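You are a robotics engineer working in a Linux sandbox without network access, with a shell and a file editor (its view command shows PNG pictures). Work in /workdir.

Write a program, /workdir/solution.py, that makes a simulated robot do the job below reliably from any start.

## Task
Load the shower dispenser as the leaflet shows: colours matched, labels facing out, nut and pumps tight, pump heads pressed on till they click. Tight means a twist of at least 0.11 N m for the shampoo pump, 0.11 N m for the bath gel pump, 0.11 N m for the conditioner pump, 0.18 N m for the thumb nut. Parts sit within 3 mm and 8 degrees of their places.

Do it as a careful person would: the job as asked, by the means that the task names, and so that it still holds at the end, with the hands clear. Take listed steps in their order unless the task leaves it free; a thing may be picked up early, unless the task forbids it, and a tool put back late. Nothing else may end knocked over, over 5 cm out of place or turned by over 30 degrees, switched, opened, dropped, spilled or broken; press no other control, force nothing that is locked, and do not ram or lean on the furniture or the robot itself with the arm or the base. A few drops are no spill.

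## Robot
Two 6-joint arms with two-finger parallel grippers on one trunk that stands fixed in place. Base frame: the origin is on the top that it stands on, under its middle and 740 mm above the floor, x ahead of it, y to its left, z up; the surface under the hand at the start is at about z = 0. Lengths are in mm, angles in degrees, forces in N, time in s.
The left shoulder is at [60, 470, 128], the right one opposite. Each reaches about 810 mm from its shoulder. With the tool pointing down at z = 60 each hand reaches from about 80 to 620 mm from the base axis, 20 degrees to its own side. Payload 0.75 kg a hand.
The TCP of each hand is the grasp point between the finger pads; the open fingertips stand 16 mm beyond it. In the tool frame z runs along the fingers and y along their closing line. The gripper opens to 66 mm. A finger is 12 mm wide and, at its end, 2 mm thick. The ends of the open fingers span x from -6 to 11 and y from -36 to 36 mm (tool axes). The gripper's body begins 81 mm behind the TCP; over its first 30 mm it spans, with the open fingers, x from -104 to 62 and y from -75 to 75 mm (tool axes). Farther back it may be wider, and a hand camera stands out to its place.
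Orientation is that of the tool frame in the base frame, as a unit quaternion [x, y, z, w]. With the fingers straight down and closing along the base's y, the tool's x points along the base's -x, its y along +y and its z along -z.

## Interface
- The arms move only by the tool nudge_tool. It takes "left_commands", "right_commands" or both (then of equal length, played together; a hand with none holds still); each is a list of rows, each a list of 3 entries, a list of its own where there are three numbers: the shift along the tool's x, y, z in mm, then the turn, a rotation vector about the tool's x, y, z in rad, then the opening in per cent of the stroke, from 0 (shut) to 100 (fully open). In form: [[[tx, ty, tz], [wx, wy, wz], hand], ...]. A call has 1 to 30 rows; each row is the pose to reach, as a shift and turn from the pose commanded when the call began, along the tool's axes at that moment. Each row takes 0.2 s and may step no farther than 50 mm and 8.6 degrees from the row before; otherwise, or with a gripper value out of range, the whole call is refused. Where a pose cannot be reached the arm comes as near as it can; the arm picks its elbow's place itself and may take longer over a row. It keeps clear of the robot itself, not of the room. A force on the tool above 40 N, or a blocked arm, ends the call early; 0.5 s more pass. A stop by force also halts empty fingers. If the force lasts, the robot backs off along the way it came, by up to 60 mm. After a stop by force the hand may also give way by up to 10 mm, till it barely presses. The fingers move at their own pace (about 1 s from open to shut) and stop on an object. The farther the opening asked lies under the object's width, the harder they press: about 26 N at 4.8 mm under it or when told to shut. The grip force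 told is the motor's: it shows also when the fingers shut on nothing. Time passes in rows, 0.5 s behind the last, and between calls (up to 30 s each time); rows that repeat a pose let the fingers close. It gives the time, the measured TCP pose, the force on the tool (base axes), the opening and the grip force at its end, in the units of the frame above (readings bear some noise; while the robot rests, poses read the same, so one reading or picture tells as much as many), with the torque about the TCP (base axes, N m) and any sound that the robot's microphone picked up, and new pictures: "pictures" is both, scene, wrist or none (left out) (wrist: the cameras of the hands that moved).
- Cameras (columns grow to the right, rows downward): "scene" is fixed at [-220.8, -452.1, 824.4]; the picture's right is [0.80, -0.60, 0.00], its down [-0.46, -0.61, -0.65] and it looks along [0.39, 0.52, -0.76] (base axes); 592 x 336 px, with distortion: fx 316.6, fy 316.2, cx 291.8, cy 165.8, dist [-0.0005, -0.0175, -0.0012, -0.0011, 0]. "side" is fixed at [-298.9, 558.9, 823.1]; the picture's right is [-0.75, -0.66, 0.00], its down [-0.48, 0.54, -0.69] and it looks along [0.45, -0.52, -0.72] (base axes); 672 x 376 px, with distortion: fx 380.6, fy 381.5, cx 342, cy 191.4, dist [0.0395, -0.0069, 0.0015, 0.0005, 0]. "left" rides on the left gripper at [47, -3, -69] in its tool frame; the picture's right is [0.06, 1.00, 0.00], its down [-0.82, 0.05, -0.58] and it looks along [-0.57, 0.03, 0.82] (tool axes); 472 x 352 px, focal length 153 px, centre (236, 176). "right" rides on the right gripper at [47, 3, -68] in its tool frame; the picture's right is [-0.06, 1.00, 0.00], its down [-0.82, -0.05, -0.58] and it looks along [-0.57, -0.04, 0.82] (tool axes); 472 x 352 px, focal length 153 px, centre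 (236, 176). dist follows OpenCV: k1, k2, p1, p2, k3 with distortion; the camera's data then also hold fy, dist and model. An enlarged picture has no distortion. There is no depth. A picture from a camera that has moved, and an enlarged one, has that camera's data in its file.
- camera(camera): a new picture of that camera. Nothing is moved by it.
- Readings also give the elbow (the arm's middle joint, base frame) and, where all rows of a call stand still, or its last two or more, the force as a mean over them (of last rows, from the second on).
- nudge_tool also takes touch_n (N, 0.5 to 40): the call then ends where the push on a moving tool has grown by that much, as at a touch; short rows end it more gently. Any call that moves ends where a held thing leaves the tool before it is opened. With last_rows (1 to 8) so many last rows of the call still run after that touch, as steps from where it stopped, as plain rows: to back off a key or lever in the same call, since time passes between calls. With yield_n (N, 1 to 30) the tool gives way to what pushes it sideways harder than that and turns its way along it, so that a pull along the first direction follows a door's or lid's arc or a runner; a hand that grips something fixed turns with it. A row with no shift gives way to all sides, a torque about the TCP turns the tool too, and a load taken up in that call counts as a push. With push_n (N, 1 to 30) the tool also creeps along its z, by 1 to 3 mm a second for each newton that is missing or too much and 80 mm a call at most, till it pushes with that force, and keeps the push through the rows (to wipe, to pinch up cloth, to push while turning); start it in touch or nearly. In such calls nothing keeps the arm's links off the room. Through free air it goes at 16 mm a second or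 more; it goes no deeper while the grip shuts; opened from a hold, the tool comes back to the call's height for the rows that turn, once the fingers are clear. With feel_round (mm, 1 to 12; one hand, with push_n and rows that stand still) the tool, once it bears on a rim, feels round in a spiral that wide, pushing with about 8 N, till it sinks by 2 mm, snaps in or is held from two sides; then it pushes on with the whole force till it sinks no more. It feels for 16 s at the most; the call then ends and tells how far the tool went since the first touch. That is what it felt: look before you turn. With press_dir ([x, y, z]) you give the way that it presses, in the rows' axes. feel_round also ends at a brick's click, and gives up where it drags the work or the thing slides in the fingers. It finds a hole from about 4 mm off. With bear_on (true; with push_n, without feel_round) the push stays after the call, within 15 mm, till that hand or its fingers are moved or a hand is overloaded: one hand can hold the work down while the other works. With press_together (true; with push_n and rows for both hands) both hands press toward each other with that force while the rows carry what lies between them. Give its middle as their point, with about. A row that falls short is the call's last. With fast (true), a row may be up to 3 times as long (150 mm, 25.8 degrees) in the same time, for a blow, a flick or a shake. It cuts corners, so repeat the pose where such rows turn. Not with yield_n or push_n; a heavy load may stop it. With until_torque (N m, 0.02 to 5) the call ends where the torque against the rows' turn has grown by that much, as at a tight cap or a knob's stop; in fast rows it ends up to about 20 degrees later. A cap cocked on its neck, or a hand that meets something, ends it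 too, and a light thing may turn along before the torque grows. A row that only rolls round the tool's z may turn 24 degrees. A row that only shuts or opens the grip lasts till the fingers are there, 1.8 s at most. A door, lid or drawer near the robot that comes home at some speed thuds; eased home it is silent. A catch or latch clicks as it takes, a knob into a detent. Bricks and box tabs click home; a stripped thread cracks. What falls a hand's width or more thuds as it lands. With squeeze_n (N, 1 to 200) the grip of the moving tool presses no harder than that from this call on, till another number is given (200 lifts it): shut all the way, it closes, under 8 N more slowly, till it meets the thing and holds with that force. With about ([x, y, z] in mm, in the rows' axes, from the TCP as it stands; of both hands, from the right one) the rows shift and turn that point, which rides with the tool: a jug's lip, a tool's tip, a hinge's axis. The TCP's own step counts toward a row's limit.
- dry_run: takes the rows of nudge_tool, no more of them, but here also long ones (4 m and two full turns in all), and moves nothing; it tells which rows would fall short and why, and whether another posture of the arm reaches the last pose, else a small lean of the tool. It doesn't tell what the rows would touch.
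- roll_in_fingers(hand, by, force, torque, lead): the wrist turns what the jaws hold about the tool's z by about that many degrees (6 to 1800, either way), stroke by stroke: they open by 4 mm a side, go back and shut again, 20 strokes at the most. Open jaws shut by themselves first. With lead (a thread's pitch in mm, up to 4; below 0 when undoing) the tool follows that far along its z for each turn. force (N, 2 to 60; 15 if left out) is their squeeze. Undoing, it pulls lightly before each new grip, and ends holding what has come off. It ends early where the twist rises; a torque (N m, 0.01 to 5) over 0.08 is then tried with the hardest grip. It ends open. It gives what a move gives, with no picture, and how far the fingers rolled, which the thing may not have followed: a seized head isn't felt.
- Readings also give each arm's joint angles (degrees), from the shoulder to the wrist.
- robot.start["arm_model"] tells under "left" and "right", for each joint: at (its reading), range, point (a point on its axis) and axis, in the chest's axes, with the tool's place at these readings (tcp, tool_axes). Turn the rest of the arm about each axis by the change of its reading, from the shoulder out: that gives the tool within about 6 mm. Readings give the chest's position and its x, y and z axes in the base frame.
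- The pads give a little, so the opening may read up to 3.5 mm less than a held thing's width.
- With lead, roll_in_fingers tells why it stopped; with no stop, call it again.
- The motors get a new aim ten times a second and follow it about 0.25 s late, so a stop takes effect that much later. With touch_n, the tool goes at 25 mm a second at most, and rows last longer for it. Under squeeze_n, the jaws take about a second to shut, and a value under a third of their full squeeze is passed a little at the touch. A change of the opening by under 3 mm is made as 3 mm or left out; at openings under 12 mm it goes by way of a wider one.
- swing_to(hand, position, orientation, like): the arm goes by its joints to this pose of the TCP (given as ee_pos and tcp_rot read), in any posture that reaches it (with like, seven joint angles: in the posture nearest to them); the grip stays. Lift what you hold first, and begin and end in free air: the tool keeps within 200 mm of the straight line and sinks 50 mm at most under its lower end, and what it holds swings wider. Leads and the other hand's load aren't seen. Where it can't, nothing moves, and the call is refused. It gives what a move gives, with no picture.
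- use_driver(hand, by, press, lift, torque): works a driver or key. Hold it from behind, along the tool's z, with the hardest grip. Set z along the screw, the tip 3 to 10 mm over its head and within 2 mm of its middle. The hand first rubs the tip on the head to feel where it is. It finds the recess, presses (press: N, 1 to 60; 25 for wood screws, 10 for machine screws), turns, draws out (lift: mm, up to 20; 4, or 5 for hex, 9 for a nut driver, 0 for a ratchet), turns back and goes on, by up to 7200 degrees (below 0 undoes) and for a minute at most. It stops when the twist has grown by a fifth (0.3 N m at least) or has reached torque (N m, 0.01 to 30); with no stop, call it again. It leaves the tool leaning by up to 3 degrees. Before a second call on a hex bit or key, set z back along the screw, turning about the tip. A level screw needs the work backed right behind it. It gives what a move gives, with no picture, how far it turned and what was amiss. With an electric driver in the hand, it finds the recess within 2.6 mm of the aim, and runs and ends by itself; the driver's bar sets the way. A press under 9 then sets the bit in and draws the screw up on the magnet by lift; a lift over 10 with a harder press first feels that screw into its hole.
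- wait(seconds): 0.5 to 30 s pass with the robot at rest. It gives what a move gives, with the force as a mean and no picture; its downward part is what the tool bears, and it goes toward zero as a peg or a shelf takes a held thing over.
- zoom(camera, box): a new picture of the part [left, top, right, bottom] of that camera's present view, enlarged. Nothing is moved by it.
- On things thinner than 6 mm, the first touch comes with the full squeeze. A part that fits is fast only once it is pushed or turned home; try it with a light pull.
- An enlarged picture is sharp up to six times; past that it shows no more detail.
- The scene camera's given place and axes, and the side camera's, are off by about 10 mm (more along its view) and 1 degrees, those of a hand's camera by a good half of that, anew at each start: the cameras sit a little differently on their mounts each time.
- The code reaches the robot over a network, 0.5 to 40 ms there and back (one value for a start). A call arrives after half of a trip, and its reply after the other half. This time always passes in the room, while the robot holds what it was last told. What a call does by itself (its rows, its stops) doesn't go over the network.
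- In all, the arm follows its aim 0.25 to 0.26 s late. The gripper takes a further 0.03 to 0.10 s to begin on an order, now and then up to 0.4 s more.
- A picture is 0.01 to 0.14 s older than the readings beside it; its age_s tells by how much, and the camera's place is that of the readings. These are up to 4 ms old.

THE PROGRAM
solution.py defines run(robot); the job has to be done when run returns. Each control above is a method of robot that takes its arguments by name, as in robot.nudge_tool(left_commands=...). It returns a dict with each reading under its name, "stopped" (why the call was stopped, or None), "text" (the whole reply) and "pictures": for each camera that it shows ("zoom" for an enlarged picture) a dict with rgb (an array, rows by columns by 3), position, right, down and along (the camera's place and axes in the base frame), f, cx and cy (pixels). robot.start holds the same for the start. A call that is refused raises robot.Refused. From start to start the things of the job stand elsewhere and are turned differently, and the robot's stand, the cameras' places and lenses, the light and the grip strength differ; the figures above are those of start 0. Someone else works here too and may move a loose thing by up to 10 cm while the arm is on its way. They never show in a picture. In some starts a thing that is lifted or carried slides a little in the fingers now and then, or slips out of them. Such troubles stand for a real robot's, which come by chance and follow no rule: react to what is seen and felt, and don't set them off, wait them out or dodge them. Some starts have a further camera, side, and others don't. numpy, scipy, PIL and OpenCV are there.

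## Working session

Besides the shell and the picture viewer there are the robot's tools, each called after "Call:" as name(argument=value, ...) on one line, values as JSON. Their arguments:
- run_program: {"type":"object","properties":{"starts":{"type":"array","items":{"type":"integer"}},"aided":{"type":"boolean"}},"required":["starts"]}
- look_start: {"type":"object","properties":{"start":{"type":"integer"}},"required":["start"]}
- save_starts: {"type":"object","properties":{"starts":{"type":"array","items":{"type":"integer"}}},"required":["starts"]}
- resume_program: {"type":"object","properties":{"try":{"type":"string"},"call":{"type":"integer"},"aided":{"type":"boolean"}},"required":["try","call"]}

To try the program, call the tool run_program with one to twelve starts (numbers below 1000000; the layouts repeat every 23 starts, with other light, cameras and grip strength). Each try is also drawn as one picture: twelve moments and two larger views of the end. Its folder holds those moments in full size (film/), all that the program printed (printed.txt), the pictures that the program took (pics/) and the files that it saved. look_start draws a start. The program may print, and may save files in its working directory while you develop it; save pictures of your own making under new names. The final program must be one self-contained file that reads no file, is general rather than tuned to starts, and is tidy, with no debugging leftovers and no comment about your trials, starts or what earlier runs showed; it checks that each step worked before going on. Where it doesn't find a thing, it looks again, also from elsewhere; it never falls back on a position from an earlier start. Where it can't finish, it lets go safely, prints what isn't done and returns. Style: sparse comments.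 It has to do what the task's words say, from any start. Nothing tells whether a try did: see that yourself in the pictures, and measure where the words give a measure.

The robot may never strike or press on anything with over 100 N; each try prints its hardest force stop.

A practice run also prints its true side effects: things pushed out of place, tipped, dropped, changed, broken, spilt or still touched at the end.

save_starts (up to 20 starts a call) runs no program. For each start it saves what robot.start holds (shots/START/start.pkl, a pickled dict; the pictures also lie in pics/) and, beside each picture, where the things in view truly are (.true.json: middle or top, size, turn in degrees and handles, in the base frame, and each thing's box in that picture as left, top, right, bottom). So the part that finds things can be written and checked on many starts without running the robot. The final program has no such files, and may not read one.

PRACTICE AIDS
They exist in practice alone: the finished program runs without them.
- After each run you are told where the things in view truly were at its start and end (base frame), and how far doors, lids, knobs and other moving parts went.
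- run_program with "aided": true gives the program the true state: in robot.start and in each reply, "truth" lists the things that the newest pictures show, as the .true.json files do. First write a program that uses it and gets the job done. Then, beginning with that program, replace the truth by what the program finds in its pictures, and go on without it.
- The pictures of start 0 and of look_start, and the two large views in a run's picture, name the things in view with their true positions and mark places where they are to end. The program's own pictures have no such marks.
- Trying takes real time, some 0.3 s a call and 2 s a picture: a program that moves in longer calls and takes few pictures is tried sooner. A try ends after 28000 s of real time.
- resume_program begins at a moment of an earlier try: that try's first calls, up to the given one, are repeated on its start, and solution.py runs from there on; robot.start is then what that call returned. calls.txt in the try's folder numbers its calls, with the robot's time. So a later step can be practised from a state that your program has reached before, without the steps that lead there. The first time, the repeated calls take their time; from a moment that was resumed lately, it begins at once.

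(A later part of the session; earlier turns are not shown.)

```bash
cd /workdir; cat src/job.py
```

```text
from cell import *


# ---------------------------------------------------------------- the job

def fitting(mouth, rest, stages, side, angle, pitch=None, grip=None, twist=None, slow=None):
    """Heights over the seat where a part meets its mate and where it comes to rest; stops over the mouth; the aim's tolerance."""
    return SimpleNamespace(**locals())


FITTINGS = {
    'bottle': fitting(26.8, 0, (30, 8, 3), 0.9, 1.0),
    'yoke': fitting(20.5, 0, (28, 8, 3), 0.55, 0.4),
    'nut': fitting(10.5, 5.9, (28, 10, 3), 0.7, 1.0, pitch=1, grip=21.0, twist=0.18, slow=0.1),
    'pump': fitting(15.6, 9.6, (120, 108, 24, 3), 0.7, 1.0, pitch=3, grip=20.5, twist=0.11, slow=2.2),
    'head': fitting(12.5, 4.5, (30, 10, 3), 0.55, 1.0),
}
MATES = {'pump': 'bottle', 'head': 'pump'}
SEARCH = (0, 0), (0, 0), (1.5, 0), (-1.5, 0), (3, 0), (0, 1.2), (0, -1.2)
AFFORDABLE, ENGAGED, LAST_TWIST = 30, 100, 0.3


def fallen(T):
    return lean(T) > 45


def lift(part, T):
    """How far a part at this pose must rise to be clear."""
    return RACK_TOP + 2 if part.sort == 'pump' and not fallen(T) else 40


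class Job(Cell):
    def mate(self, part):
        return self.parts.get((MATES.get(part.sort), part.tint))

    def seat(self, part):
        """Where the part belongs, in the base's frame."""
        if part.sort == 'bottle':
            return pose([0, self.pocket[part.tint], FLOOR])
        if part.sort == 'yoke':
            holes = np.array([(0, self.pocket[t]) for t in COLOURS] + [(STUD_X, 0)])
            pegs = np.array([apply(self.parts['bottle', t].fitted, [0, 0, NECK])[:2] for t in COLOURS] + [(STUD_X, 0)])
            A = np.vstack([[[1, 0, -y], [0, 1, x]] for x, y in holes])
            x, y, turn = np.linalg.lstsq(A, (pegs - holes).ravel(), rcond=None)[0]
            return pose([x, y, FLOOR + SHOULDER], rz(turn))
        if part.sort == 'nut':
            return pose([STUD_X, 0, FLOOR + SHOULDER + 5])
        top = NECK if part.sort == 'pump' else STEM.points[:, 2].max()
        return pose(apply(self.mate(part).fitted, [0, 0, top - FITTINGS[part.sort].mouth]))

    def dispenser(self, *but):
        """The base and what is fitted on it."""
        return [self.base] + [t for p in self.things(*but) if getattr(p, 'fitted', None) is not None for t in p.pieces()]

    # ------------------------------------------------------------ planning

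    def stance(self, arm, part, T, rise, opening):
        """The cost of having the hand at this pose: nearness to obstacles, to the arm's foot and to the ends of its reach."""
        slack, P = min(arm.slack(T), arm.slack(shifted(T, rise * UP))), hand_points(round(opening))
        foot, sole = SHUNNED.distance(apply(T, P)).min(), apply(T, P)[:, 2].min() + 6 * (part.sort == 'yoke')
        if slack < 0.5 or foot < -10 or sole < -1:
            return np.inf
        gaps = np.minimum(self.room(arm, T, P, part), self.room(arm, shifted(T, 30 * UP), P, part))
        room = min(gaps[:-1].min(), *(STAND.distance(apply(T, P) + z * UP).min() for z in (70, 120, 170)))
        return ((max(0, 14 - room) / 5) ** 2 + 20 * max(0, 1.5 - min(room, sole)) + max(0, 5 - sole) + max(0, -gaps[-1]) / 12
                + max(0, 15 - foot) / 3 + 4 / (1 + slack) + (arm.ik(T)[5] / 1.6) ** 2)

    def plan(self, part, start, goals, rise, grasps, ceiling=AFFORDABLE):
        """The cheapest way from a pose of a part to one of the goals, given as (cost, pose): its arm, grasp and goal."""
        costs = {}

        def key(arm, T):
            return arm.name, (T.round(2) + 0.0).tobytes()

        def stance(arm, T, rise, limit):
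            slant = ((180 - lean(T)) / 20) ** 2
            if slant < min(limit, 11) and key(arm, T) not in costs:
                costs[key(arm, T)] = slant + self.stance(arm, part, T, rise, grasp.opening - 6)
            return costs.get(key(arm, T), np.inf)

        lowest = apply(start, part.shape.points)[:, 2].min()
        start = shifted(start, -lowest * UP) if lowest < 5 else start
        while True:
            best = SimpleNamespace(cost=ceiling, arm=None)
            for grasp, arm in itertools.product(grasps, self.arms):
                T = start @ grasp.skew @ grasp.T
                cost = grasp.cost + stance(arm, T, lift(part, start), best.cost - grasp.cost)
                if cost < best.cost:
                    cost += sum(3 for a, old in part.tried if a is arm and norm(gap(old, T) / np.repeat([20, 0.3], 3)) < 1)
                for extra, goal in goals if cost < best.cost else ():
                    total = cost + extra + stance(arm, goal @ grasp.T, rise, best.cost - cost - extra)
                    if total < best.cost:
                        best = SimpleNamespace(cost=total, arm=arm, grasp=grasp, goal=goal, ends=(T, goal @ grasp.T))
            if best.arm is None:
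                return None
            barred = next((T for T in best.ends if not best.arm.reaches(T)), None)
            if barred is None:
                return best
            costs[key(best.arm, barred)] = np.inf

    def plan_to_seat(self, part, start, ceiling=AFFORDABLE):
        fitting, seat = FITTINGS[part.sort], self.calib.base @ self.seat(part)
        goals = [(0, seat @ pose(R=rz(rad(a)))) for a in part.kind.turns]
        return self.plan(part, start, goals, fitting.mouth + fitting.stages[0], part.kind.grasps, ceiling)

    def free_spots(self, part, rests):
        """Places on the table for a part that rests in one of these ways, as (cost, pose); roomy ones near it and the base are cheapest."""
        radius = max(norm(apply(rest, part.shape.points)[:, :2], axis=1).max() for rest in rests) + 20
        around = np.vstack([ring(radius * k, 3) for k in (0.1, 0.55, 1)])
        spots = []
        for p in itertools.product(range(20, 301, 40), range(-320, 321, 40), [0]):
            room = min(self.gaps(around + p, part).min(), STAND.distance(around + p, 80).min() - 40)
            if room > 8:
                spots.append((max(0, 40 - room) / 8 + (norm(p - part.T[:3, 3]) + norm(p - self.calib.base[:3, 3])) / 300, p))
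        spots.sort()
        return [(cost + abs(yaw), pose(p, rz(heading(self.calib.base) + yaw)) @ rest)
                for cost, p in spots[:4] + spots[4:28:4] for yaw in rad(range(-135, 181, 45)) for rest in rests]

    def relay(self, part):
        """Set a part down on a free spot from which it can go to its seat; False if there is none."""
        goals = [] if part.sort == 'pump' else self.free_spots(part, [pose()])
        for _ in range(12):
            way = self.plan(part, part.T, goals, 40, [*part.kind.grasps, *part.kind.spare, *part.kind.steep * part.askew])
            if way is None:
                break
            if self.plan_to_seat(part, way.goal, AFFORDABLE / 2):
                self.take(way.arm, part, way.grasp)
                self.set_down(way.arm, way.goal)
                return True
            goals = [g for g in goals if g[1] is not way.goal]
        return False

    def lay_down(self, part):
        """Put a fallen part on its side on a free spot, as a step towards standing it up."""
        P, sides = part.shape.points, [rx(np.pi / 2) @ rz(a) for a in rad([0, 180, -90])]
        goals = self.free_spots(part, [pose([0, (P[:, 2].min() + P[:, 2].max()) / 2, -(P @ R[2]).min()], R) for R in sides])
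        way = self.plan(part, part.T, goals, 40, part.kind.steep, 3 * AFFORDABLE)
        if way:
            self.take(way.arm, part, way.grasp)
            self.set_down(way.arm, way.goal)
            part.lose()
            self.locate(part)
        return way is not None

    # ------------------------------------------------------------ picking up

    def inspect(self, part):
        """Look at a loose part from above."""
        arm, yoke = self.nearest(part.T[:3, 3]), part.sort == 'yoke'
        top = apply(part.T, [0, 0, part.shape.points[:, 2].max()])
        self.visit(arm, top, (260 if yoke else 190) * UP)
        self.look(arm, part, 6, rough=True)
        pic = self.look(arm, part, 2.5)
        if yoke:
            spots = np.stack(np.meshgrid(*(c + np.arange(-100, 100, 3.0) for c in part.T[:2, 3]), 14.0), -1).reshape(-1, 3)
            wood = in_view(pic, spots, self.things()) & (pic.sample(pic.mask('wood'), pic.project(spots)[None])[0] > 0.6)
            self.rest = [Patch(spots[wood, :2], 14)]
        if part.sort == 'bottle' and not fallen(part.T):
            self.find_label(arm, part)

    def label_signs(self, part, pics):
        """For each face of a bottle: its pose, how much paler its middle is than its ends, and how well it was seen."""
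        spots = np.array([[(-21, y, z) for y in (-12, -4, 4, 12) for z in zs] for zs in ((44, 58, 88), (30, 34, 97))]).reshape(-1, 3)
        faces, signs, seen = [part.T @ pose(R=rz(k * np.pi / 2)) for k in range(4)], np.zeros(4), np.zeros(4)
        for (k, T), pic in itertools.product(enumerate(faces), pics):
            P = apply(T, spots)
            way = pic.eye - P.mean(0)
            weight = -T[:3, 0] @ way / norm(way) ** 2 * 300
            free = in_view(pic, P, self.things(part)).reshape(2, -1)
            if weight > 0.2 and free.mean(1).min() > 0.6:
                pale = np.log(pic.rgb[..., 1] + 4) - 0.6 * pic.mask(part.tint)
                label, band = np.average(pic.sample(pale, pic.project(P)[None]).reshape(2, -1), 1, free)
                signs[k], seen[k] = signs[k] + weight * (label - band), seen[k] + weight
        self.note(part, signs / (seen + 0.1), seen)
        return faces, signs / (seen + 0.1), seen

    def find_label(self, arm, part):
        """Turn the bottle's frame to the face with the label."""
        pics, visits = part.shots + [arm.snap()], np.zeros(4)
        for _ in range(5):
            faces, signs, seen = self.label_signs(part, pics)
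            if np.sort(signs)[-1] > 0.25 + max(0, np.sort(signs)[-2]):
                part.T = faces[signs.argmax()]
                return
            k = np.argmin(seen + visits - [0.1 * T[:3, 0] @ self.calib.base[:3, 0] for T in faces])
            visits[k] += 2
            self.visit(arm, apply(part.T, [0, 0, 70]), 190 * UP - 130 * faces[k][:3, 0])
            self.look(arm, part, 2)
            pics.append(arm.snap(part.corners()))
        raise Lost(f'the label of the {part.name} is not to be seen')

    def take(self, arm, part, grasp):
        """Come down round the part, shut the fingers and lift it clear."""
        width, pad, yoke, approach = grasp.width, grasp.pad * UP, part.sort == 'yoke', grasp.skew @ grasp.T
        part.tried.append((arm, part.T @ approach))
        self.go(arm, arm.above(part.T @ approach, 40), opening=grasp.opening)
        for rise in (40 if part.sort == 'bottle' else 28), 6:
            self.look(arm, part, 2.5)
            goal = arm.above(part.T @ approach, rise)
            arm.must(arm.move(goal, 15))
            arm.settle(goal, side=1.5, height=2.5, angle=2, tries=3)
        self.look(arm, part, 1.5)
        goal = part.T @ approach
        if yoke:
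            arm.settle(shifted(goal, 6 * UP), side=0.8, height=2)
            arm.set_opening(width + 6)
            goal = goal @ pose([0, 0, min(0, apply(goal, hand_points(round(width + 6)))[:, 2].min() - part.corners()[:, 2].min() + 1)])
        arm.must(arm.move(goal, 6))
        arm.settle(goal, pad, side=0.7, height=0.8, tries=5)
        arm.set_opening(0)
        if abs(arm.opening - width + 1.5) > 4:
            raise Lost(f'the fingers missed the {part.name}')
        hold = inv(arm.T) @ part.T
        centring = gap(inv(grasp.T), hold) * [0, 1, 0, 1, 0, len(part.kind.turns) == 1]
        arm.held, arm.grasp, arm.hold = part, grasp, motion(-centring, pad) @ hold
        arm.hold[1, 3] -= apply(arm.hold @ grasp.T, pad)[1]
        arm.must(arm.move(arm.above(arm.T, lift(part, part.T)), 15))
        self.look_in_hand(arm, [arm.snap(part.focus(arm.T @ arm.hold), 14)])

    def look_in_hand(self, arm, pics, others=()):
        """Measure how the held part sits in the fingers."""
        part, tool = arm.held, pics[0].tool
        axes = np.kron(np.eye(2), tool[:3, :3])
        pieces, pivot = part.pieces(tool @ arm.hold), apply(tool, [0, 0, arm.grasp.pad])
        swing = 0.15 if part.sort == 'nut' else 1
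        near, wide = (axes @ np.diag(np.square([x, 1, z, *rad(turns)])) @ axes.T
                      for x, z, turns in ((1, 1, (0.5, swing, 0.6)), (3, 6, (2, 7 * swing, 4))))
        found = refit(pieces, pics, near, wide, pivot, [pics[0].fingers, *others])
        if found.share < 0.45 or arm.opening < arm.grasp.width - 6:
            raise Lost(f'the {part.name} has slipped')
        arm.hold = inv(tool) @ found.move @ tool @ arm.hold

    # ------------------------------------------------------------ putting in place

    def home(self, arm):
        """Look at the held part and the dispenser together; gives the tool's pose with the part on its seat."""
        part, mate, group = arm.held, self.mate(arm.held), self.dispenser()
        mouth = apply(self.calib.base @ self.seat(part), FITTINGS[part.sort].mouth * UP)
        held = Thing(part.shape, arm.T @ arm.hold)
        pics = [arm.snap(np.vstack([t.corners() for t in group])), arm.snap(part.focus(held.T))]
        if part.sort != 'yoke':
            pics.append(arm.snap(mouth + ring(26, 0, n=8)))
        self.look_in_hand(arm, pics[1:] if part.sort != 'yoke' else pics, [mate.at(arm.drift @ mate.T)] if part.sort == 'pump' else [])
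        held.T = pics[0].tool @ arm.hold
        cov = 3 * self.calib.doubt(pics[0], mouth, base=True) + spread(1, 1.5, 0.4, 0.3)
        found = refit([t.at(arm.drift @ t.T) for t in group], pics[::2], cov, cov + spread(3, 3, 0.7, 0.5), mouth, [pics[0].fingers, held])
        if found.share < 0.45:
            raise Trouble(f'the place for the {part.name} is not to be made out')
        arm.drift = found.move @ arm.drift
        if mate:
            T, others = arm.drift @ mate.T, [t.at(arm.drift @ t.T) for t in self.dispenser(mate)]
            found = fit(mate.pieces(T), pics[2:], spread(0.4, 0.02, 0.02, 0.5), mouth, [pics[0].fingers, held] + others)
            if found.share > 0.6 and found.count > 100:
                mate.fitted = inv(arm.drift @ self.calib.base) @ found.move @ T
        return arm.drift @ self.calib.base @ self.seat(part) @ arm.turn @ inv(arm.hold)

    def line_up(self, arm, stages, aside):
        """Bring the held part to just above its mouth; gives the tool's pose with the part on its seat."""
        fitting, home = FITTINGS[arm.held.sort], shifted(self.home(arm), aside)
        for stage in stages:
            rise, slack = (fitting.mouth + stage) * UP, 1 if stage == stages[-1] else 1.5
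            for _ in range(4):
                tip = arm.hold[:3, 3]
                if abs(arm.miss(shifted(home, rise), tip)[2]) > 3:
                    arm.must(arm.move(shifted(home, rise), 12))
                arm.settle(shifted(home, rise), tip, 0.8 * slack * fitting.side, 1.2 * slack ** 2, slack * fitting.angle)
                home = shifted(self.home(arm), aside)
                miss = arm.miss(shifted(home, rise), tip)
                if norm(miss[:2]) < slack * fitting.side and deg(norm(miss[3:])) < 1.5 * slack * fitting.angle:
                    break
        return home

    def slide_in(self, arm, home):
        """Lower the held part through its mouth till it rests; False if it catches on the way."""
        fitting = FITTINGS[arm.held.sort]
        for rise in np.linspace(fitting.mouth, fitting.rest - 1.5, 3 + int((fitting.mouth - fitting.rest) / 9))[1:]:
            arm.must(arm.move(shifted(home, rise * UP), 4))
            height = -arm.miss(home, arm.hold[:3, 3])[2]
            self.note(arm.held, rise, height)
            if height > max(rise + 4.5, fitting.rest + min(6, 0.6 * (fitting.mouth - fitting.rest))):
                return False
        return True

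    def bring(self, part):
        """Fetch a part and lower it onto its mate; gives the arm and the tool's pose with the part on its seat."""
        self.locate(part)
        for _ in range(4):
            self.inspect(part)
            way = self.plan_to_seat(part, part.T)
            if way or not (self.relay(part) or fallen(part.T) and self.lay_down(part)):
                break
        way, fitting = way or self.plan_to_seat(part, part.T, 3 * AFFORDABLE), FITTINGS[part.sort]
        if way is None:
            raise Trouble(f'no hand can bring the {part.name} to its place')
        arm, arm.turn = way.arm, inv(self.calib.base @ self.seat(part)) @ way.goal
        self.take(arm, part, way.grasp)
        self.go(arm, shifted(self.calib.base @ self.seat(part) @ arm.turn @ inv(arm.hold), (fitting.mouth + fitting.stages[0]) * UP))
        arm.drift, arm.heard, stages = pose(), '', fitting.stages[1:]
        for farther, left in SEARCH:
            home = self.line_up(arm, stages, rz(heading(arm.T)) @ [-farther, left, 0])
            if self.slide_in(arm, home):
                return arm, home
            arm.must(arm.move(shifted(home, (fitting.mouth + 8) * UP), 6))
            stages = stages[-1:]
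        raise Trouble(f'the {part.name} does not go in')

    def let_go(self, arm, rise=45):
        part = arm.held
        arm.rest_at(arm.T)
        arm.set_opening(arm.grasp.width + 8)
        part.T, part.shots, arm.held = arm.T @ arm.hold, [], None
        arm.must(arm.move(shifted(arm.T, rise * UP), 15))

    def set_down(self, arm, T):
        """Put the held part at this pose on the table, or hang it in the rack."""
        part = arm.held
        self.go(arm, shifted(T @ inv(arm.hold), lift(part, T) * UP))
        with contextlib.suppress(Lost):
            self.look_in_hand(arm, [arm.snap(part.focus(arm.T @ arm.hold), 14)])
        for rise in lift(part, T), 5:
            goal = shifted(T @ inv(arm.hold), rise * UP)
            if arm.move(goal, 12):
                arm.settle(goal, arm.hold[:3, 3], 1.0, 2.0, 1.5, 4)
        if not arm.lost:
            arm.move(shifted(goal, -7 * UP), 3)
        self.let_go(arm)
        part.T = T

    # ------------------------------------------------------------ checking

    def view(self, arm, part):
        """A close picture of a part on the dispenser, with its camera placed by the rest of the dispenser."""
        group, pivot = self.dispenser(part), apply(part.T, part.kind.shape.points.mean(0))
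        pics = [arm.snap(np.vstack([t.corners() for t in group])), arm.snap(part.focus(), 10)]
        cov = 3 * self.calib.doubt(pics[0], pivot, base=True) + spread(0.7, 1, 0.3, 0.2)
        found = refit(group, pics, cov, cov + spread(3, 3, 0.7, 0.5), pivot, [pics[0].fingers, part])
        arm.drift = found.move if found.share > 0.45 else pose()
        pics[1].T, pics[1].fingers.T = inv(arm.drift) @ pics[1].T, inv(arm.drift) @ pics[1].fingers.T
        return pics[1]

    def measure(self, arm, part, rise):
        """Look at a part on the dispenser from above and from the front; gives its pose in the base's frame."""
        part.fitted = shifted(self.seat(part), rise * UP)
        others, turn = self.dispenser(part), 0.1 if len(part.kind.turns) > 1 else 2
        part.shots = [self.view(arm, part)]
        self.visit(arm, apply(part.T, [0, 0, part.kind.shape.points[:, 2].mean()]), self.calib.base[:3, :3] @ [-105, 0, 150])
        part.shots.append(self.view(arm, part))
        found = refit(part.pieces(), part.shots, spread(1, 2, 1, turn), spread(3, 6, 5, 3 * turn), None, others)
        self.note(part, found.share, *np.split(gap(inv(self.calib.base) @ found.move @ part.T, self.seat(part)) * [1, 1, 1, 57, 57, 57], 2))
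        if found.share < 0.45 or any(part.lacks_spout(found.move @ part.T, pic, others) for pic in part.shots):
            raise (Trouble if part.turned > ENGAGED else Lost)(f'the {part.name} is not to be seen on the dispenser')
        return inv(self.calib.base) @ found.move @ part.T

    def check(self, arm, part, rise=0.0, play=2.2):
        """Note a part as fitted if it is so high over its seat."""
        T = self.measure(arm, part, rise)
        miss = gap(T, part.fitted)
        if part.turned < ENGAGED and (norm(miss[:2]) > 5 or abs(miss[2]) > play or deg(norm(miss[3:])) > 6):
            part.fitted, part.T = None, self.calib.base @ T
            raise Trouble(f'the {part.name} is not on its seat')
        if part.sort == 'bottle':
            _, signs, seen = self.label_signs(part, part.shots)
            if seen[0] and signs[0] < 0.05:
                part.fitted = None
                raise Trouble(f'the label of the {part.name} does not face out')
        part.fitted = upright(T, part.fitted[2, 3])

    # ------------------------------------------------------------ screwing and pressing

    def height(self, part):
        """How far over its seat a threaded part stands, by the count of its turns."""
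        thread = FITTINGS[part.sort]
        return max(0, thread.rest - thread.pitch * part.turned / 360) if thread.pitch else 0

    def screw_grip(self, arm, part, frame=pose()):
        p = apply(frame @ self.calib.base @ upright(part.fitted, self.seat(part)[2, 3]), (FITTINGS[part.sort].grip + self.height(part)) * UP)
        return pose(p, frame[:3, :3] @ down(arm.bearing(p)))

    def regrip(self, arm, part, angle):
        """Open, wind the wrist to the angle and take the part afresh."""
        grip = self.screw_grip(arm, part, arm.drift)
        arm.set_opening(part.kind.width + 12)
        arm.reset_aim()
        arm.must(arm.rest_at(grip) and arm.roll(angle))
        arm.set_opening(0)
        if abs(arm.opening - part.kind.width + 1) > 3:
            raise Trouble(f'the fingers missed the {part.name}')
        return grip

    def bear(self, arm, limit, twist):
        """Turn on little by little, up to the limit; True once the wrist bears the twist."""
        angle = arm.rolled + 1
        while arm.twist < twist:
            angle += 5 if arm.twist < 0.12 else 3
            if angle > min(limit, 170) or not arm.roll(angle):
                return False
            self.note(arm.held, angle)
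        return True

    def draw_up(self, arm, part):
        """Turn a part that is near its seat; True if it comes tight.

        A thread can bind short of the seat, and runs on when eased and borne on from another side. So it must
        stall from three sides, and gets its last twist at the farthest of the stalls."""
        firm, q, farthest, stalls = max(0.21, FITTINGS[part.sort].twist + 0.06), arm.q, -np.inf, 0
        for k in range(12):
            if arm.lost or not (arm.push(q, rz(2.1 * k) @ [0, -8, -1]) and self.bear(arm, 160, firm)):
                break
            stalls, farthest = 1 if arm.rolled > farthest + 12 else stalls + 1, max(farthest, arm.rolled)
            self.note(part, k, arm.rolled)
            if stalls < 3 or arm.rolled < farthest - stalls:
                arm.roll(max(-168, arm.rolled - 7))
            elif self.bear(arm, arm.rolled + 18, LAST_TWIST) or arm.twist > 0.9 * firm:
                return True
        return False

    def stroke(self, arm, part):
        """Take the part afresh and turn it as far as the wrist goes; True if it comes tight."""
        thread, grip, start = FITTINGS[part.sort], self.regrip(arm, part, -135), arm.rolled
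        brisk, tight = min(160, start + 360 * (self.height(part) - thread.slow) / thread.pitch), False
        if brisk > start + 20 and not part.stiff:
            arm.rest_at(shifted(grip, -(2 + thread.pitch / 2) * UP))
            part.stiff = not arm.roll(brisk, 20, until_torque=0.13)
        if arm.rolled < 140 and not arm.lost:
            tight = self.draw_up(arm, part)
        part.turned += max(0, arm.rolled - start)
        self.note(part, tight, part.turned)
        if not arm.lost:
            arm.rest_at(self.screw_grip(arm, part, arm.drift))
        return tight

    def screw(self, part):
        """Turn a part that sits on its thread; gives the arm, and whether the part came tight."""
        thread = FITTINGS[part.sort]
        arm = min(self.arms, key=lambda a: self.stance(a, part, self.screw_grip(a, part), 45, part.kind.width + 10) - 0.2 * (a is self.active))
        for rise in 45, 12:
            self.go(arm, shifted(self.screw_grip(arm, part), rise * UP), opening=part.kind.width + 10)
            self.view(arm, part)
        grip, part.stiff = self.screw_grip(arm, part, arm.drift), False
        arm.settle(shifted(grip, 12 * UP), side=1, height=2, tries=4)
        arm.must(arm.move(grip, 6))
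        arm.settle(grip, side=0.6, angle=1)
        tight = any(self.stroke(arm, part) for _ in range(int(1.25 * thread.rest / thread.pitch) + 4))
        arm.set_opening(part.kind.width + 12)
        arm.must(arm.move(shifted(arm.T, 45 * UP), 15))
        return arm, tight

    def tighten(self, part):
        """Screw a part down and see that it is."""
        thread, seat = FITTINGS[part.sort], self.seat(part)
        for allowed in 1.2, 1.6, 2.0:
            arm, tight = self.screw(part)
            T = self.measure(arm, part, self.height(part) if tight else thread.rest)
            height = T[2, 3] - seat[2, 3]
            part.turned, part.fitted = 360 * max(0, thread.rest - height) / thread.pitch, upright(T, seat[2, 3])
            if height > thread.rest - 1:
                part.fitted, part.T, part.turned = None, self.calib.base @ T, 0.0
                raise Trouble(f'the {part.name} does not take its thread')
            if tight and height < allowed:
                return
        raise Trouble(f'the {part.name} is not tight')

    def press(self, arm, home):
        """Push the held head down, harder and harder, till it clicks."""
        q, tip = arm.ik(shifted(home, UP)), arm.hold[:3, 3]
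        for force in range(3, 28, 3):
            clicked = 'snap' in arm.heard
            arm.send([arm.lean_on(q, -force * UP, tip)] * 2)
            self.note(arm.held, force, -arm.miss(home, tip)[2])
            if clicked:
                break
        return 'snap' in arm.heard

    # ------------------------------------------------------------ the steps

    def load(self, part):
        arm, clicked = self.active, True
        if part.fitted is None:
            arm, home = self.bring(part)
            clicked = part.sort != 'head' or self.press(arm, home)
            self.let_go(arm, 70 if part.sort in ('bottle', 'yoke') else 45)
        self.check(arm, part, self.height(part), 2.2 if clicked else 1.0)
        if FITTINGS[part.sort].pitch:
            self.tighten(part)

    def recover(self, part, trouble):
        """Get the hand free after a mishap."""
        arm = self.active
        if arm and arm.held:
            arm.set_opening(0)
            if arm.opening > 3:
                arm.move(shifted(arm.T, 40 * UP), 15)
                return self.set_down(arm, part.T)
            part.T, arm.held = arm.T @ arm.hold, None
            part.lose()
        if isinstance(trouble, Lost):
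            part.lose()
        if arm:
            arm.set_opening(max(arm.opening, part.kind.width + 12))
            arm.move(arm.raised(arm.T, arm.T[2, 3] + 45), 15)

    def do(self, part):
        """Fit a part, starting afresh after a mishap; False, with the hand free, after the third."""
        trouble = None
        for mishaps in range(7):
            try:
                if trouble:
                    self.recover(part, trouble)
                if mishaps < 3:
                    self.load(part)
                return mishaps < 3
            except Trouble as new:
                print(new)
                trouble = new
        raise trouble

    def work_off(self, left):
        """Empty the list of parts; one that fails waits for the others of its kind, which may stand in its way."""
        failed = []
        while left:
            part = left[0]
            if not self.do(part):
                failed.append(part)
                if failed.count(part) == 3:
                    raise Trouble(f'the {part.name} could not be fitted')
                left.insert(sum(p.sort == part.sort for p in left), part)
            left.pop(0)

    def steps(self):
        """The parts in the leaflet's order; of a kind, the one that goes farthest first."""
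        order = []
        for sort in FITTINGS:
            parts = [p for p in self.parts.values() if p.sort == sort]
            arm = self.nearest(np.mean([p.T[:3, 3] for p in parts if p.T is not None] or [np.zeros(3)], 0))
            order += sorted(parts, key=lambda p: -norm(apply(self.calib.base, [0, self.pocket.get(p.tint, 0), 0]) - arm.shoulder))
        return order

    def note(self, *a):
        pass

    def withdraw(self):
        """Put down what is still held and take the hand clear."""
        arm = self.active
        for step in lambda: arm.held and self.recover(arm.held, None), lambda: self.park(arm):
            try:
                arm and step()
            except (Trouble, self.robot.Refused) as trouble:
                print(trouble)


def run(robot):
    job = Job(robot)
    left = list(job.parts.values())
    try:
        job.survey()
        left = job.steps()
        job.work_off(left)
    except (Trouble, robot.Refused) as trouble:
        print(trouble)
    job.withdraw()
    print('Not done: ' + ', '.join(part.name for part in left) if left else 'The dispenser is loaded.')
```

```bash
cd /workdir; cat src/cell.py
```

```text
from find import *


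# ---------------------------------------------------------------- the work place

UP, ROUND = np.array([0, 0, 1.0]), list(range(0, 360, 15))
TILTS, STEEP, OVER = (0, -10, 10, -20, 20, -27, 27, -33, 33), (-40, 40, -50, 50, -60, 60), (-115, 115, -130, 130, -140, 140)
ROLLS = (0, 0), (0, 12), (0, -12)
LOOKOUTS = (150, 70, 0), (60, 180, 70), (80, 300, 0), (280, 330, 0), (250, 160, -70)


def grasps(points, width, pad, yaws, tilts=TILTS, skews=((0, 0),)):
    """Tool poses on a part; the pads meet it at one of the points, pad mm beyond the TCP.

    With a skew (mm, degrees) the hand is rolled and comes off-centre, and the fingers draw the part in as they shut."""
    return [SimpleNamespace(T=pose(p, down(rad(yaw), (0, rad(tilt))) @ rx(rad(roll))) @ pose([-2.4, 0, -pad]), width=width, pad=pad,
                            skew=pose(rz(rad(yaw)) @ [0, aside, 0]), opening=min(STROKE, width + 16 + 2 * abs(aside)),
                            cost=(abs(aside) + abs(roll)) / 6 + max(0, pad - 10) / 2)
            for p, yaw, tilt, (aside, roll) in itertools.product(points, yaws, tilts, skews)]


def both_ways(*yaws):
    return [yaw + flip for yaw in yaws for flip in (0, 180)]


def kind(shape, grasps, spare=(), steep=(), level=0.0, white=None, turns=(0,)):
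    """spare: grasps that only serve to move it on the table; steep: to stand it up again; turns: the turns that make no difference."""
    solids = shape.solids + (white.solids if white else [])
    whole, outside, width = Shape(solids, holes=shape.holes), skin(solids, 10), grasps[0].width
    return SimpleNamespace(**locals())


KINDS = {
    'bottle': kind(BOTTLE, grasps([(0, 0, 88)], 42, 8, (90, 270)), grasps([(0, 0, 88)], 42, 8, (0, 180)),
                   grasps([(0, 0, 72)], 42, 6, ROUND[::6], STEEP) + grasps([(0, 0, 30), (0, 0, 72)], 42, 6, ROUND[::6], (-85, 85))
                   + grasps([(0, 0, 30), (0, 0, 72)], 56, 6, ROUND[3::6], (-85, 85))),
    'yoke': kind(YOKE, grasps([(0, y, 2) for y in (-31, 31)], 40, 14, (90, 270), TILTS[:5]), level=8),
    'nut': kind(NUT, grasps([(0, 0, 10)], 26.4, 8, ROUND, TILTS[:5]), turns=ROUND,
                steep=grasps([(0, 0, 10)], 26.4, 11, ROUND, STEEP) + grasps([(0, 0, 8)], 26.4, 12, ROUND[::6], OVER)),
    'pump': kind(COLLAR, grasps([(0, 0, 10.5)], 31, 9, ROUND, TILTS + STEEP[1::2]), level=RACK_TOP, white=STEM, turns=ROUND,
                 steep=grasps([(0, 0, 9)], 31, 8, both_ways(0), (-85, 85, -60, 60, -110, 110))),
    'head': kind(HEAD, grasps([(0, 0, 17)], 25.2, 7, both_ways(0, -15, 15, -30, 30)), [
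        *grasps([(0, 0, 17)], 25.2, 10, both_ways(-30, 30, -42, 42), TILTS[:7], ((0, 0), (8, 0), (-8, 0), (8, 12), (-8, -12), (15, 10), (-15, -10))),
        *(g for pad in (8, 12) for g in grasps([(-10.8, 0, 16.5)], 46.8, pad, both_ways(90, 78, 102), TILTS, ROLLS))], [
        *(g for z, tilts in ((16.5, STEEP), (13, OVER)) for g in grasps([(0, 0, z)], 25.2, 12, both_ways(0, -30, 30), tilts)),
        *(g for z, tilts in ((16.5, STEEP), (13, OVER)) for g in grasps([(-10.8, 0, z)], 46.8, 13, both_ways(90, 78, 102), tilts))]),
}


class Part(Thing):
    def __init__(self, sort, tint):
        self.sort, self.kind, self.fitted, self.shots, self.last, self.turned, self.tried = sort, KINDS[sort], None, [], None, 0.0, []
        super().__init__(self.kind.whole, None, tint)
        self.name = f"{COLOURS.get(tint, '')} {sort}".strip()

    @property
    def askew(self):
        """Whether it may be slanted or at another height than its usual one."""
        return self.sort == 'yoke' or bool(lean(self.T) > 4 or abs(self.T[2, 3] - self.kind.level) > 6)

    def lose(self):
        self.last, self.T, self.fitted = self.last if self.T is None else self.T[:3, 3] * [1, 1, 0], None, None

    def focus(self, T=None):
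        """The points that a close picture should take in."""
        P = self.shape.points
        return apply(self.T if T is None else T, P[P[:, 2] >= 0])

    def lacks_spout(self, T, pic, others):
        """A head's round body fits at any turn; this tells a wrong one."""
        P = apply(T, np.linspace([-17, 0, 16.5], [-31, 0, 16.5], 8))
        P = P[in_view(pic, P, others)]
        return self.sort == 'head' and len(P) > 2 and pic.sample(pic.mask(self.tint), pic.project(P)[None]).mean() < 0.15

    def pieces(self, T=None):
        T = self.T if T is None else T
        return [Thing(self.kind.shape, T, self.tint)] + ([Thing(self.kind.white, T)] if self.kind.white else [])


class Patch:
    """A low obstacle, known by the spots of the table that it covers."""

    def __init__(self, spots, height):
        self.spots, self.height = np.vstack([spots, [1e4, 1e4]]), height

    def distance(self, P):
        return np.maximum(cKDTree(self.spots).query(P[:, :2])[0] - 1, P[:, 2] - self.height).min()


class Lost(Trouble):
    """A part is not where it was thought to be."""


class Cell:
    """What stands where, and moving and looking among it."""

    def __init__(self, robot):
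        self.robot, self.arms = robot, [Arm(robot, 'left'), Arm(robot, 'right')]
        self.calib = Calibration(self.arms)
        self.parts = {(sort, tint): Part(sort, tint) for sort, tints in (
            ('bottle', COLOURS), ('pump', COLOURS), ('yoke', ['black']), ('head', COLOURS), ('nut', ['brass'])) for tint in tints}
        self.fixed, self.rest, self.active, self.shots = [Thing(STAND, pose())], [], None, []

    @property
    def base(self):
        return Thing(BASE, self.calib.base)

    def things(self, *but):
        """All that is known to stand about, except for the given parts."""
        for p in self.parts.values():
            if p.fitted is not None:
                p.T = self.calib.base @ p.fitted
        held = [a.held for a in self.arms]
        return self.fixed + [self.base] + [p for p in self.parts.values() if p.T is not None and p not in but and p not in held]

    def nearest(self, p):
        return min(self.arms, key=lambda arm: norm(arm.shoulder - p))

    def gaps(self, P, *but):
        """Distance of the points from each obstacle; the last is the space behind the base, where the leaflet stands."""
        return np.array([t.distance(P) for t in self.things(*but) + self.rest + [Thing(BEHIND, self.calib.base)]])

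    def room(self, arm, T, P, *but):
        """The same for points that ride with the tool at this pose; the forearm counts against the robot's stand."""
        gaps, joints = self.gaps(apply(T, P), *but), arm.chain(arm.ik(T))[2]
        gaps[0] = min(gaps[0], STAND.distance(np.linspace(joints[2], joints[3], 12), 70).min() - 38)
        return gaps

    def use(self, arm):
        """One arm works at a time; the other is parked."""
        if self.active not in (None, arm):
            self.park(self.active)
        self.active = arm
        arm.reset_aim()

    def route(self, arm, goal, opening, aside):
        """Postures that lead, after a step aside, over everything that is in the way; None if there are none."""
        P = hand_points(round(max(arm.opening, opening or 0)))
        if arm.held:
            P = np.vstack([P, apply(arm.hold, arm.held.kind.outside)])
        need = np.minimum(np.minimum(self.room(arm, arm.T, P), self.room(arm, goal, P)) - 3, 14)
        need[-1] -= min(25, norm(aside))
        far = norm((goal - arm.T)[:2, 3]) > 50
        lowest = NECK + 12 - min(apply(T, P)[:, 2].min() - T[2, 3] for T in (arm.T, goal)) if far else 0
        least, best, start = 7, None, shifted(arm.T, aside)
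        for detour, z in itertools.product((False, True), [lowest] + [z for z in range(90, 361, 30) if z > lowest]):
            stops = [arm.T, start, arm.raised(start, z), arm.raised(goal, z), goal]
            if detour:
                stops.insert(3, arm.unpolar(np.r_[rad(-55) * arm.side, 330, (arm.polar(stops[2]) + arm.polar(stops[3]))[2:] / 2]))
            wanted = [q for A, B in zip(stops, stops[1:]) if norm(A - B) > 1e-6 for q in arm.arc(B, A)]
            path = [np.clip(q, LOWEST - rad(3), HIGHEST + rad(3)) for q in wanted]
            short = 0 if np.array_equal(path, wanted) else 2
            for a, b in zip([arm.q] + path, path):
                gaps = np.minimum(*(self.room(arm, arm.fk(q), P) for q in ((a + b) / 2, b)))
                short = max(short, (need - gaps).max()) if abs(b - a).max() < 0.8 else np.inf
                if short >= least:
                    break
            if short < least and path and "robot's body" in arm.rehearse(path):
                short += 5
            if short < least:
                least, best = short - 1, path
            if least < 1:
                break
        return best

    def go(self, arm, *goals, opening=None):
        """Move to the first of the goals that there is a free way to."""
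        self.use(arm)
        for aside, goal in itertools.product((0 * UP, *ring(25, 0, n=8), *ring(60, 0, n=8)), goals):
            path = self.route(arm, goal, opening, aside) if arm.slack(goal) > -3 else None
            if path:
                arm.must(arm.follow(path, grip=opening and 100 * opening / STROKE))
                arm.confirm_aim()
            if path is not None:
                return
        raise Trouble('there is no free way')

    def park(self, arm):
        self.active = None
        self.go(arm, pose([290, 450 * arm.side, 320], down(0)))
        self.active = None

    def visit(self, arm, target, offset):
        """Bring the hand's camera near target + offset, with the target in its free view."""
        options = []
        for pull, yaw, tilt in itertools.product(range(0, 300, 25), rad(np.arange(-150, 151, 30)), rad([-30, -15, 0, 15])):
            eye = target + offset + rz(arm.bearing(target)) @ [-pull, 0, 0]
            R = down(arm.bearing(eye) + yaw, (0, tilt))
            x, y, z = R.T @ (target - eye)
            cost = (np.arctan2(-x, z) - 0.12) ** 2 / 0.03 + np.arctan2(y, z) ** 2 / 0.2 + (yaw / 2) ** 2 + (tilt / 0.5) ** 2 + pull / 25
            options.append((cost, pose(eye - R @ arm.mount[:3, 3], R)))
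        free = (T for _, T in sorted(options, key=lambda o: o[0])
                if arm.slack(T) > 2 and self.room(arm, T, hand_points(STROKE))[:-1].min() > 15)
        self.go(arm, *itertools.islice(free, 12), opening=STROKE)

    def tour(self, arm):
        """Go round the lookouts and give a picture from each."""
        for x, y, yaw in LOOKOUTS:
            p = np.array([x, y * arm.side, 320])
            self.go(arm, pose(p, down(arm.bearing(p) + rad(yaw) * arm.side)), opening=STROKE)
            yield arm.snap()

    def calibrate(self, arm):
        shots, close, seen = [], [], False
        for pic in self.tour(arm):
            shots.append(pic)
            arm.table = table_colour([p.rgb for p in shots])
            if len(shots) in (1, 4):
                self.calib.see_fingers(arm.snap(np.array([apply(arm.T, [2, y, 8]) for y in (-42, 42)]), 14))
            seen = self.see_base(arm, close) or seen if seen else self.calib.find_base(arm.place_picture(pic))
        if not seen:
            raise Trouble('the base is not to be seen')
        for offset in (-110, 0, 265), (0, 0, 275), (70, 0, 275):
            self.visit(arm, apply(self.calib.base, [15, 0, 25]), self.calib.base[:3, :3] @ offset)
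            shots.append(arm.snap())
            self.see_base(arm, close)
        for pic in shots + close:
            pic.table, pic.masks = arm.table, {}
        self.shots += shots
        return close

    def see_base(self, arm, kept=None):
        pic = arm.snap(self.base.corners(), 8)
        good = self.calib.see_base(pic, [t for t in self.things() if t.shape is not BASE])
        if good and kept is not None:
            kept.append(pic)
        return good

    def survey(self):
        for arm in self.arms:
            arm.reset_aim()
            arm.must(arm.follow(arm.arc(arm.raised(arm.T, 300))))
            arm.must(arm.follow(arm.arc(pose([290, 450 * arm.side, 320], down(0)))))
        self.read_tags([pic for arm in self.arms for pic in self.calibrate(arm)])
        for pic in self.shots:
            pic.arm.place_picture(pic)
        for part in self.parts.values():
            self.spot(part, self.shots)
        pumps = np.array([p.T[:3, 3] for p in self.parts.values() if p.sort == 'pump' and p.T is not None])
        if len(pumps) > 1:
            along = np.linalg.svd(pumps - pumps.mean(0))[2][0]
            self.fixed.append(Thing(RACK, pose([*pumps.mean(0)[:2], 0], rz(np.arctan2(along[0], -along[1]))), 'wood'))

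    def read_tags(self, pics):
        """Which pocket has which colour on its tag."""
        spots = np.array([[(-28, y + dy, z) for dy in (-15, -8, 0, 8, 15) for z in (17, 28)] for y in (PITCH, 0, -PITCH)])
        hues = np.zeros((3, 2))
        for pic in pics:
            pic.arm.place_picture(pic)
            P, eye = apply(self.calib.base, spots), apply(inv(self.calib.base), pic.eye)
            if in_view(pic, P.reshape(-1, 3)).all():
                hue = np.median(pic.sample(np.dstack(pic.chroma()[:2]), pic.project(P)), 1)
                hues += (hue - hue.mean(0)) * max(0, (-28 - eye[0]) / norm(eye)) ** 2
        usual = {'green': (-0.27, 0.15), 'orange': (0.42, 0.15), 'pink': (0.49, -0.05)}
        order = max(itertools.permutations(COLOURS), key=lambda tints: (hues * [usual[t] for t in tints]).sum())
        if not hues.any():
            raise Trouble('the colour tags are not to be seen')
        self.pocket = dict(zip(order, (PITCH, 0, -PITCH)))

    def on_table(self, T):
        """Rules out what is seen in the leaflet or far off."""
        x, y, _ = apply(inv(self.calib.base), T[:3, 3])
        return -330 < x < 230 and abs(y) < 560

    def spot(self, part, pics):
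        """Find a part that stands as usual."""
        T, score = detect(part.pieces()[0], pose([0, 0, part.kind.level]), pics, self.things(part), self.on_table)
        part.T, part.shots = T if score > 0.18 else None, list(pics)
        return part.T is not None

    def surroundings(self, part):
        """What may hide a part, and what may show its colour."""
        others = self.things(part)
        return others, [t for t in others if t.tint == part.tint] + [Thing(BEHIND, self.calib.base @ pose([70, 0, 0]))]

    def close_ups(self, part, middle):
        """Pictures of a place from two or three free sides and from above."""
        arm, others, pics = self.nearest(middle), self.things(part), []
        box = middle + np.vstack([np.eye(3), -np.eye(3)]) * (22 + min(60, np.ptp(part.shape.points, axis=0).max() / 2))
        offsets = [rz(arm.bearing(middle) + a) @ [-120, 0, 165] for a in rad([65, -65, 180, 0, 120, -120])]
        offsets.sort(key=lambda offset: any(t.hides(middle + offset, middle[None] + offset / 8, 5)[0] for t in others))
        for offset in *offsets[:2], 200 * UP:
            with contextlib.suppress(Trouble):
                self.visit(arm, middle, offset)
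                pics.append(arm.snap(box))
        return pics

    def make_out(self, part, middle, pics):
        """Fit a part, however it lies, to close pictures of a patch of its colour; True if it is there."""
        thing, around = Thing(part.kind.shape, None, part.tint), self.surroundings(part)
        reach, round_ = 20 + np.ptp(thing.shape.points, axis=0).max() / 2, len(part.kind.turns) > 1
        middle = next(patches(thing, pics, lattice(middle - reach, middle + reach, reach / 15), *around), None)
        if middle is None:
            return False
        others, best = [t for t in around[0] if norm(t.T[:2, 3] - middle[:2]) < 220], 0.6
        for T in postures(thing, pics, middle, rad([0] if round_ else ROUND), *around):
            for slant in 7, 3, 1:
                move, share = fit_apart(part.pieces(T), pics, spread(2, 2, slant, slant), middle, others)
                T = move @ T
                if share < 0.45:
                    break
            self.note(part, share, lean(T), T[:3, 3], apply(T, part.shape.points)[:, 2].min())
            if share > best and apply(T, part.shape.points)[:, 2].min() > -6:
                part.T, part.shots, best = T, pics, share
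        if part.T is not None and not part.askew:
            part.T = upright(part.T, part.T[2, 3])
        elif part.T is not None and round_:
            part.T = pose(part.T[:3, 3], rz(np.arctan2(part.T[1, 2], part.T[0, 2])) @ ry(rad(lean(part.T))))
        return part.T is not None

    def searches(self, part):
        """More and more pictures to find a part in: first round where it was last, then from everywhere."""
        pics, arms = [], self.arms
        if part.last is not None:
            arms = sorted(arms, key=lambda arm: norm(arm.shoulder - part.last))
            for offset in (0, 0, 340), (-70, 130, 310), (-70, -130, 310):
                with contextlib.suppress(Trouble):
                    self.visit(arms[0], part.last, rz(arms[0].bearing(part.last)) @ offset)
                    pics.append(arms[0].snap())
            yield pics
        for arm in arms:
            pics += self.tour(arm)
            yield pics

    def locate(self, part):
        """Search for a part that is missing."""
        if part.T is not None:
            return
        grid, seen = lattice((-140, -580, 4), (440, 580, 200), 7.0), []
        for pics in self.searches(part):
            if part.sort == 'yoke' and self.spot(part, pics):
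                return
            for middle in itertools.islice(patches(Thing(part.kind.shape, None, part.tint), pics, grid, *self.surroundings(part)), 3):
                if all(norm(middle - p) > 15 for p in seen) and self.make_out(part, middle, self.close_ups(part, middle)):
                    return
                seen.append(middle)
        raise Trouble(f'the {part.name} is not to be found')

    def look(self, arm, part, off, rough=False):
        """Measure a part afresh, given how far off it may be."""
        pivot = apply(part.T, part.kind.shape.points.mean(0))
        pic = arm.snap(part.focus(), 10 if rough else 5)
        others = [pic.fingers] + [t for t in self.things(part) if norm(t.T[:2, 3] - pivot[:2]) < 220]
        cov = spread(off, *((off, off) if part.askew else (0.5, 0.2)), 8 if rough else 2) + self.calib.doubt(pic, pivot)
        found = fit(part.pieces(), [pic], cov, pivot, others, True) if rough else refit(part.pieces(), [pic], cov / 4, cov, pivot, others)
        T = found.move @ part.T
        if found.share < 0.5 or (contrast(part.pieces(T)[0], pic, others[1:]) or 0) < 0.15 or part.lacks_spout(T, pic, others[1:]):
            raise Lost(f'the {part.name} is not where it was')
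        part.T = T
        return pic
```

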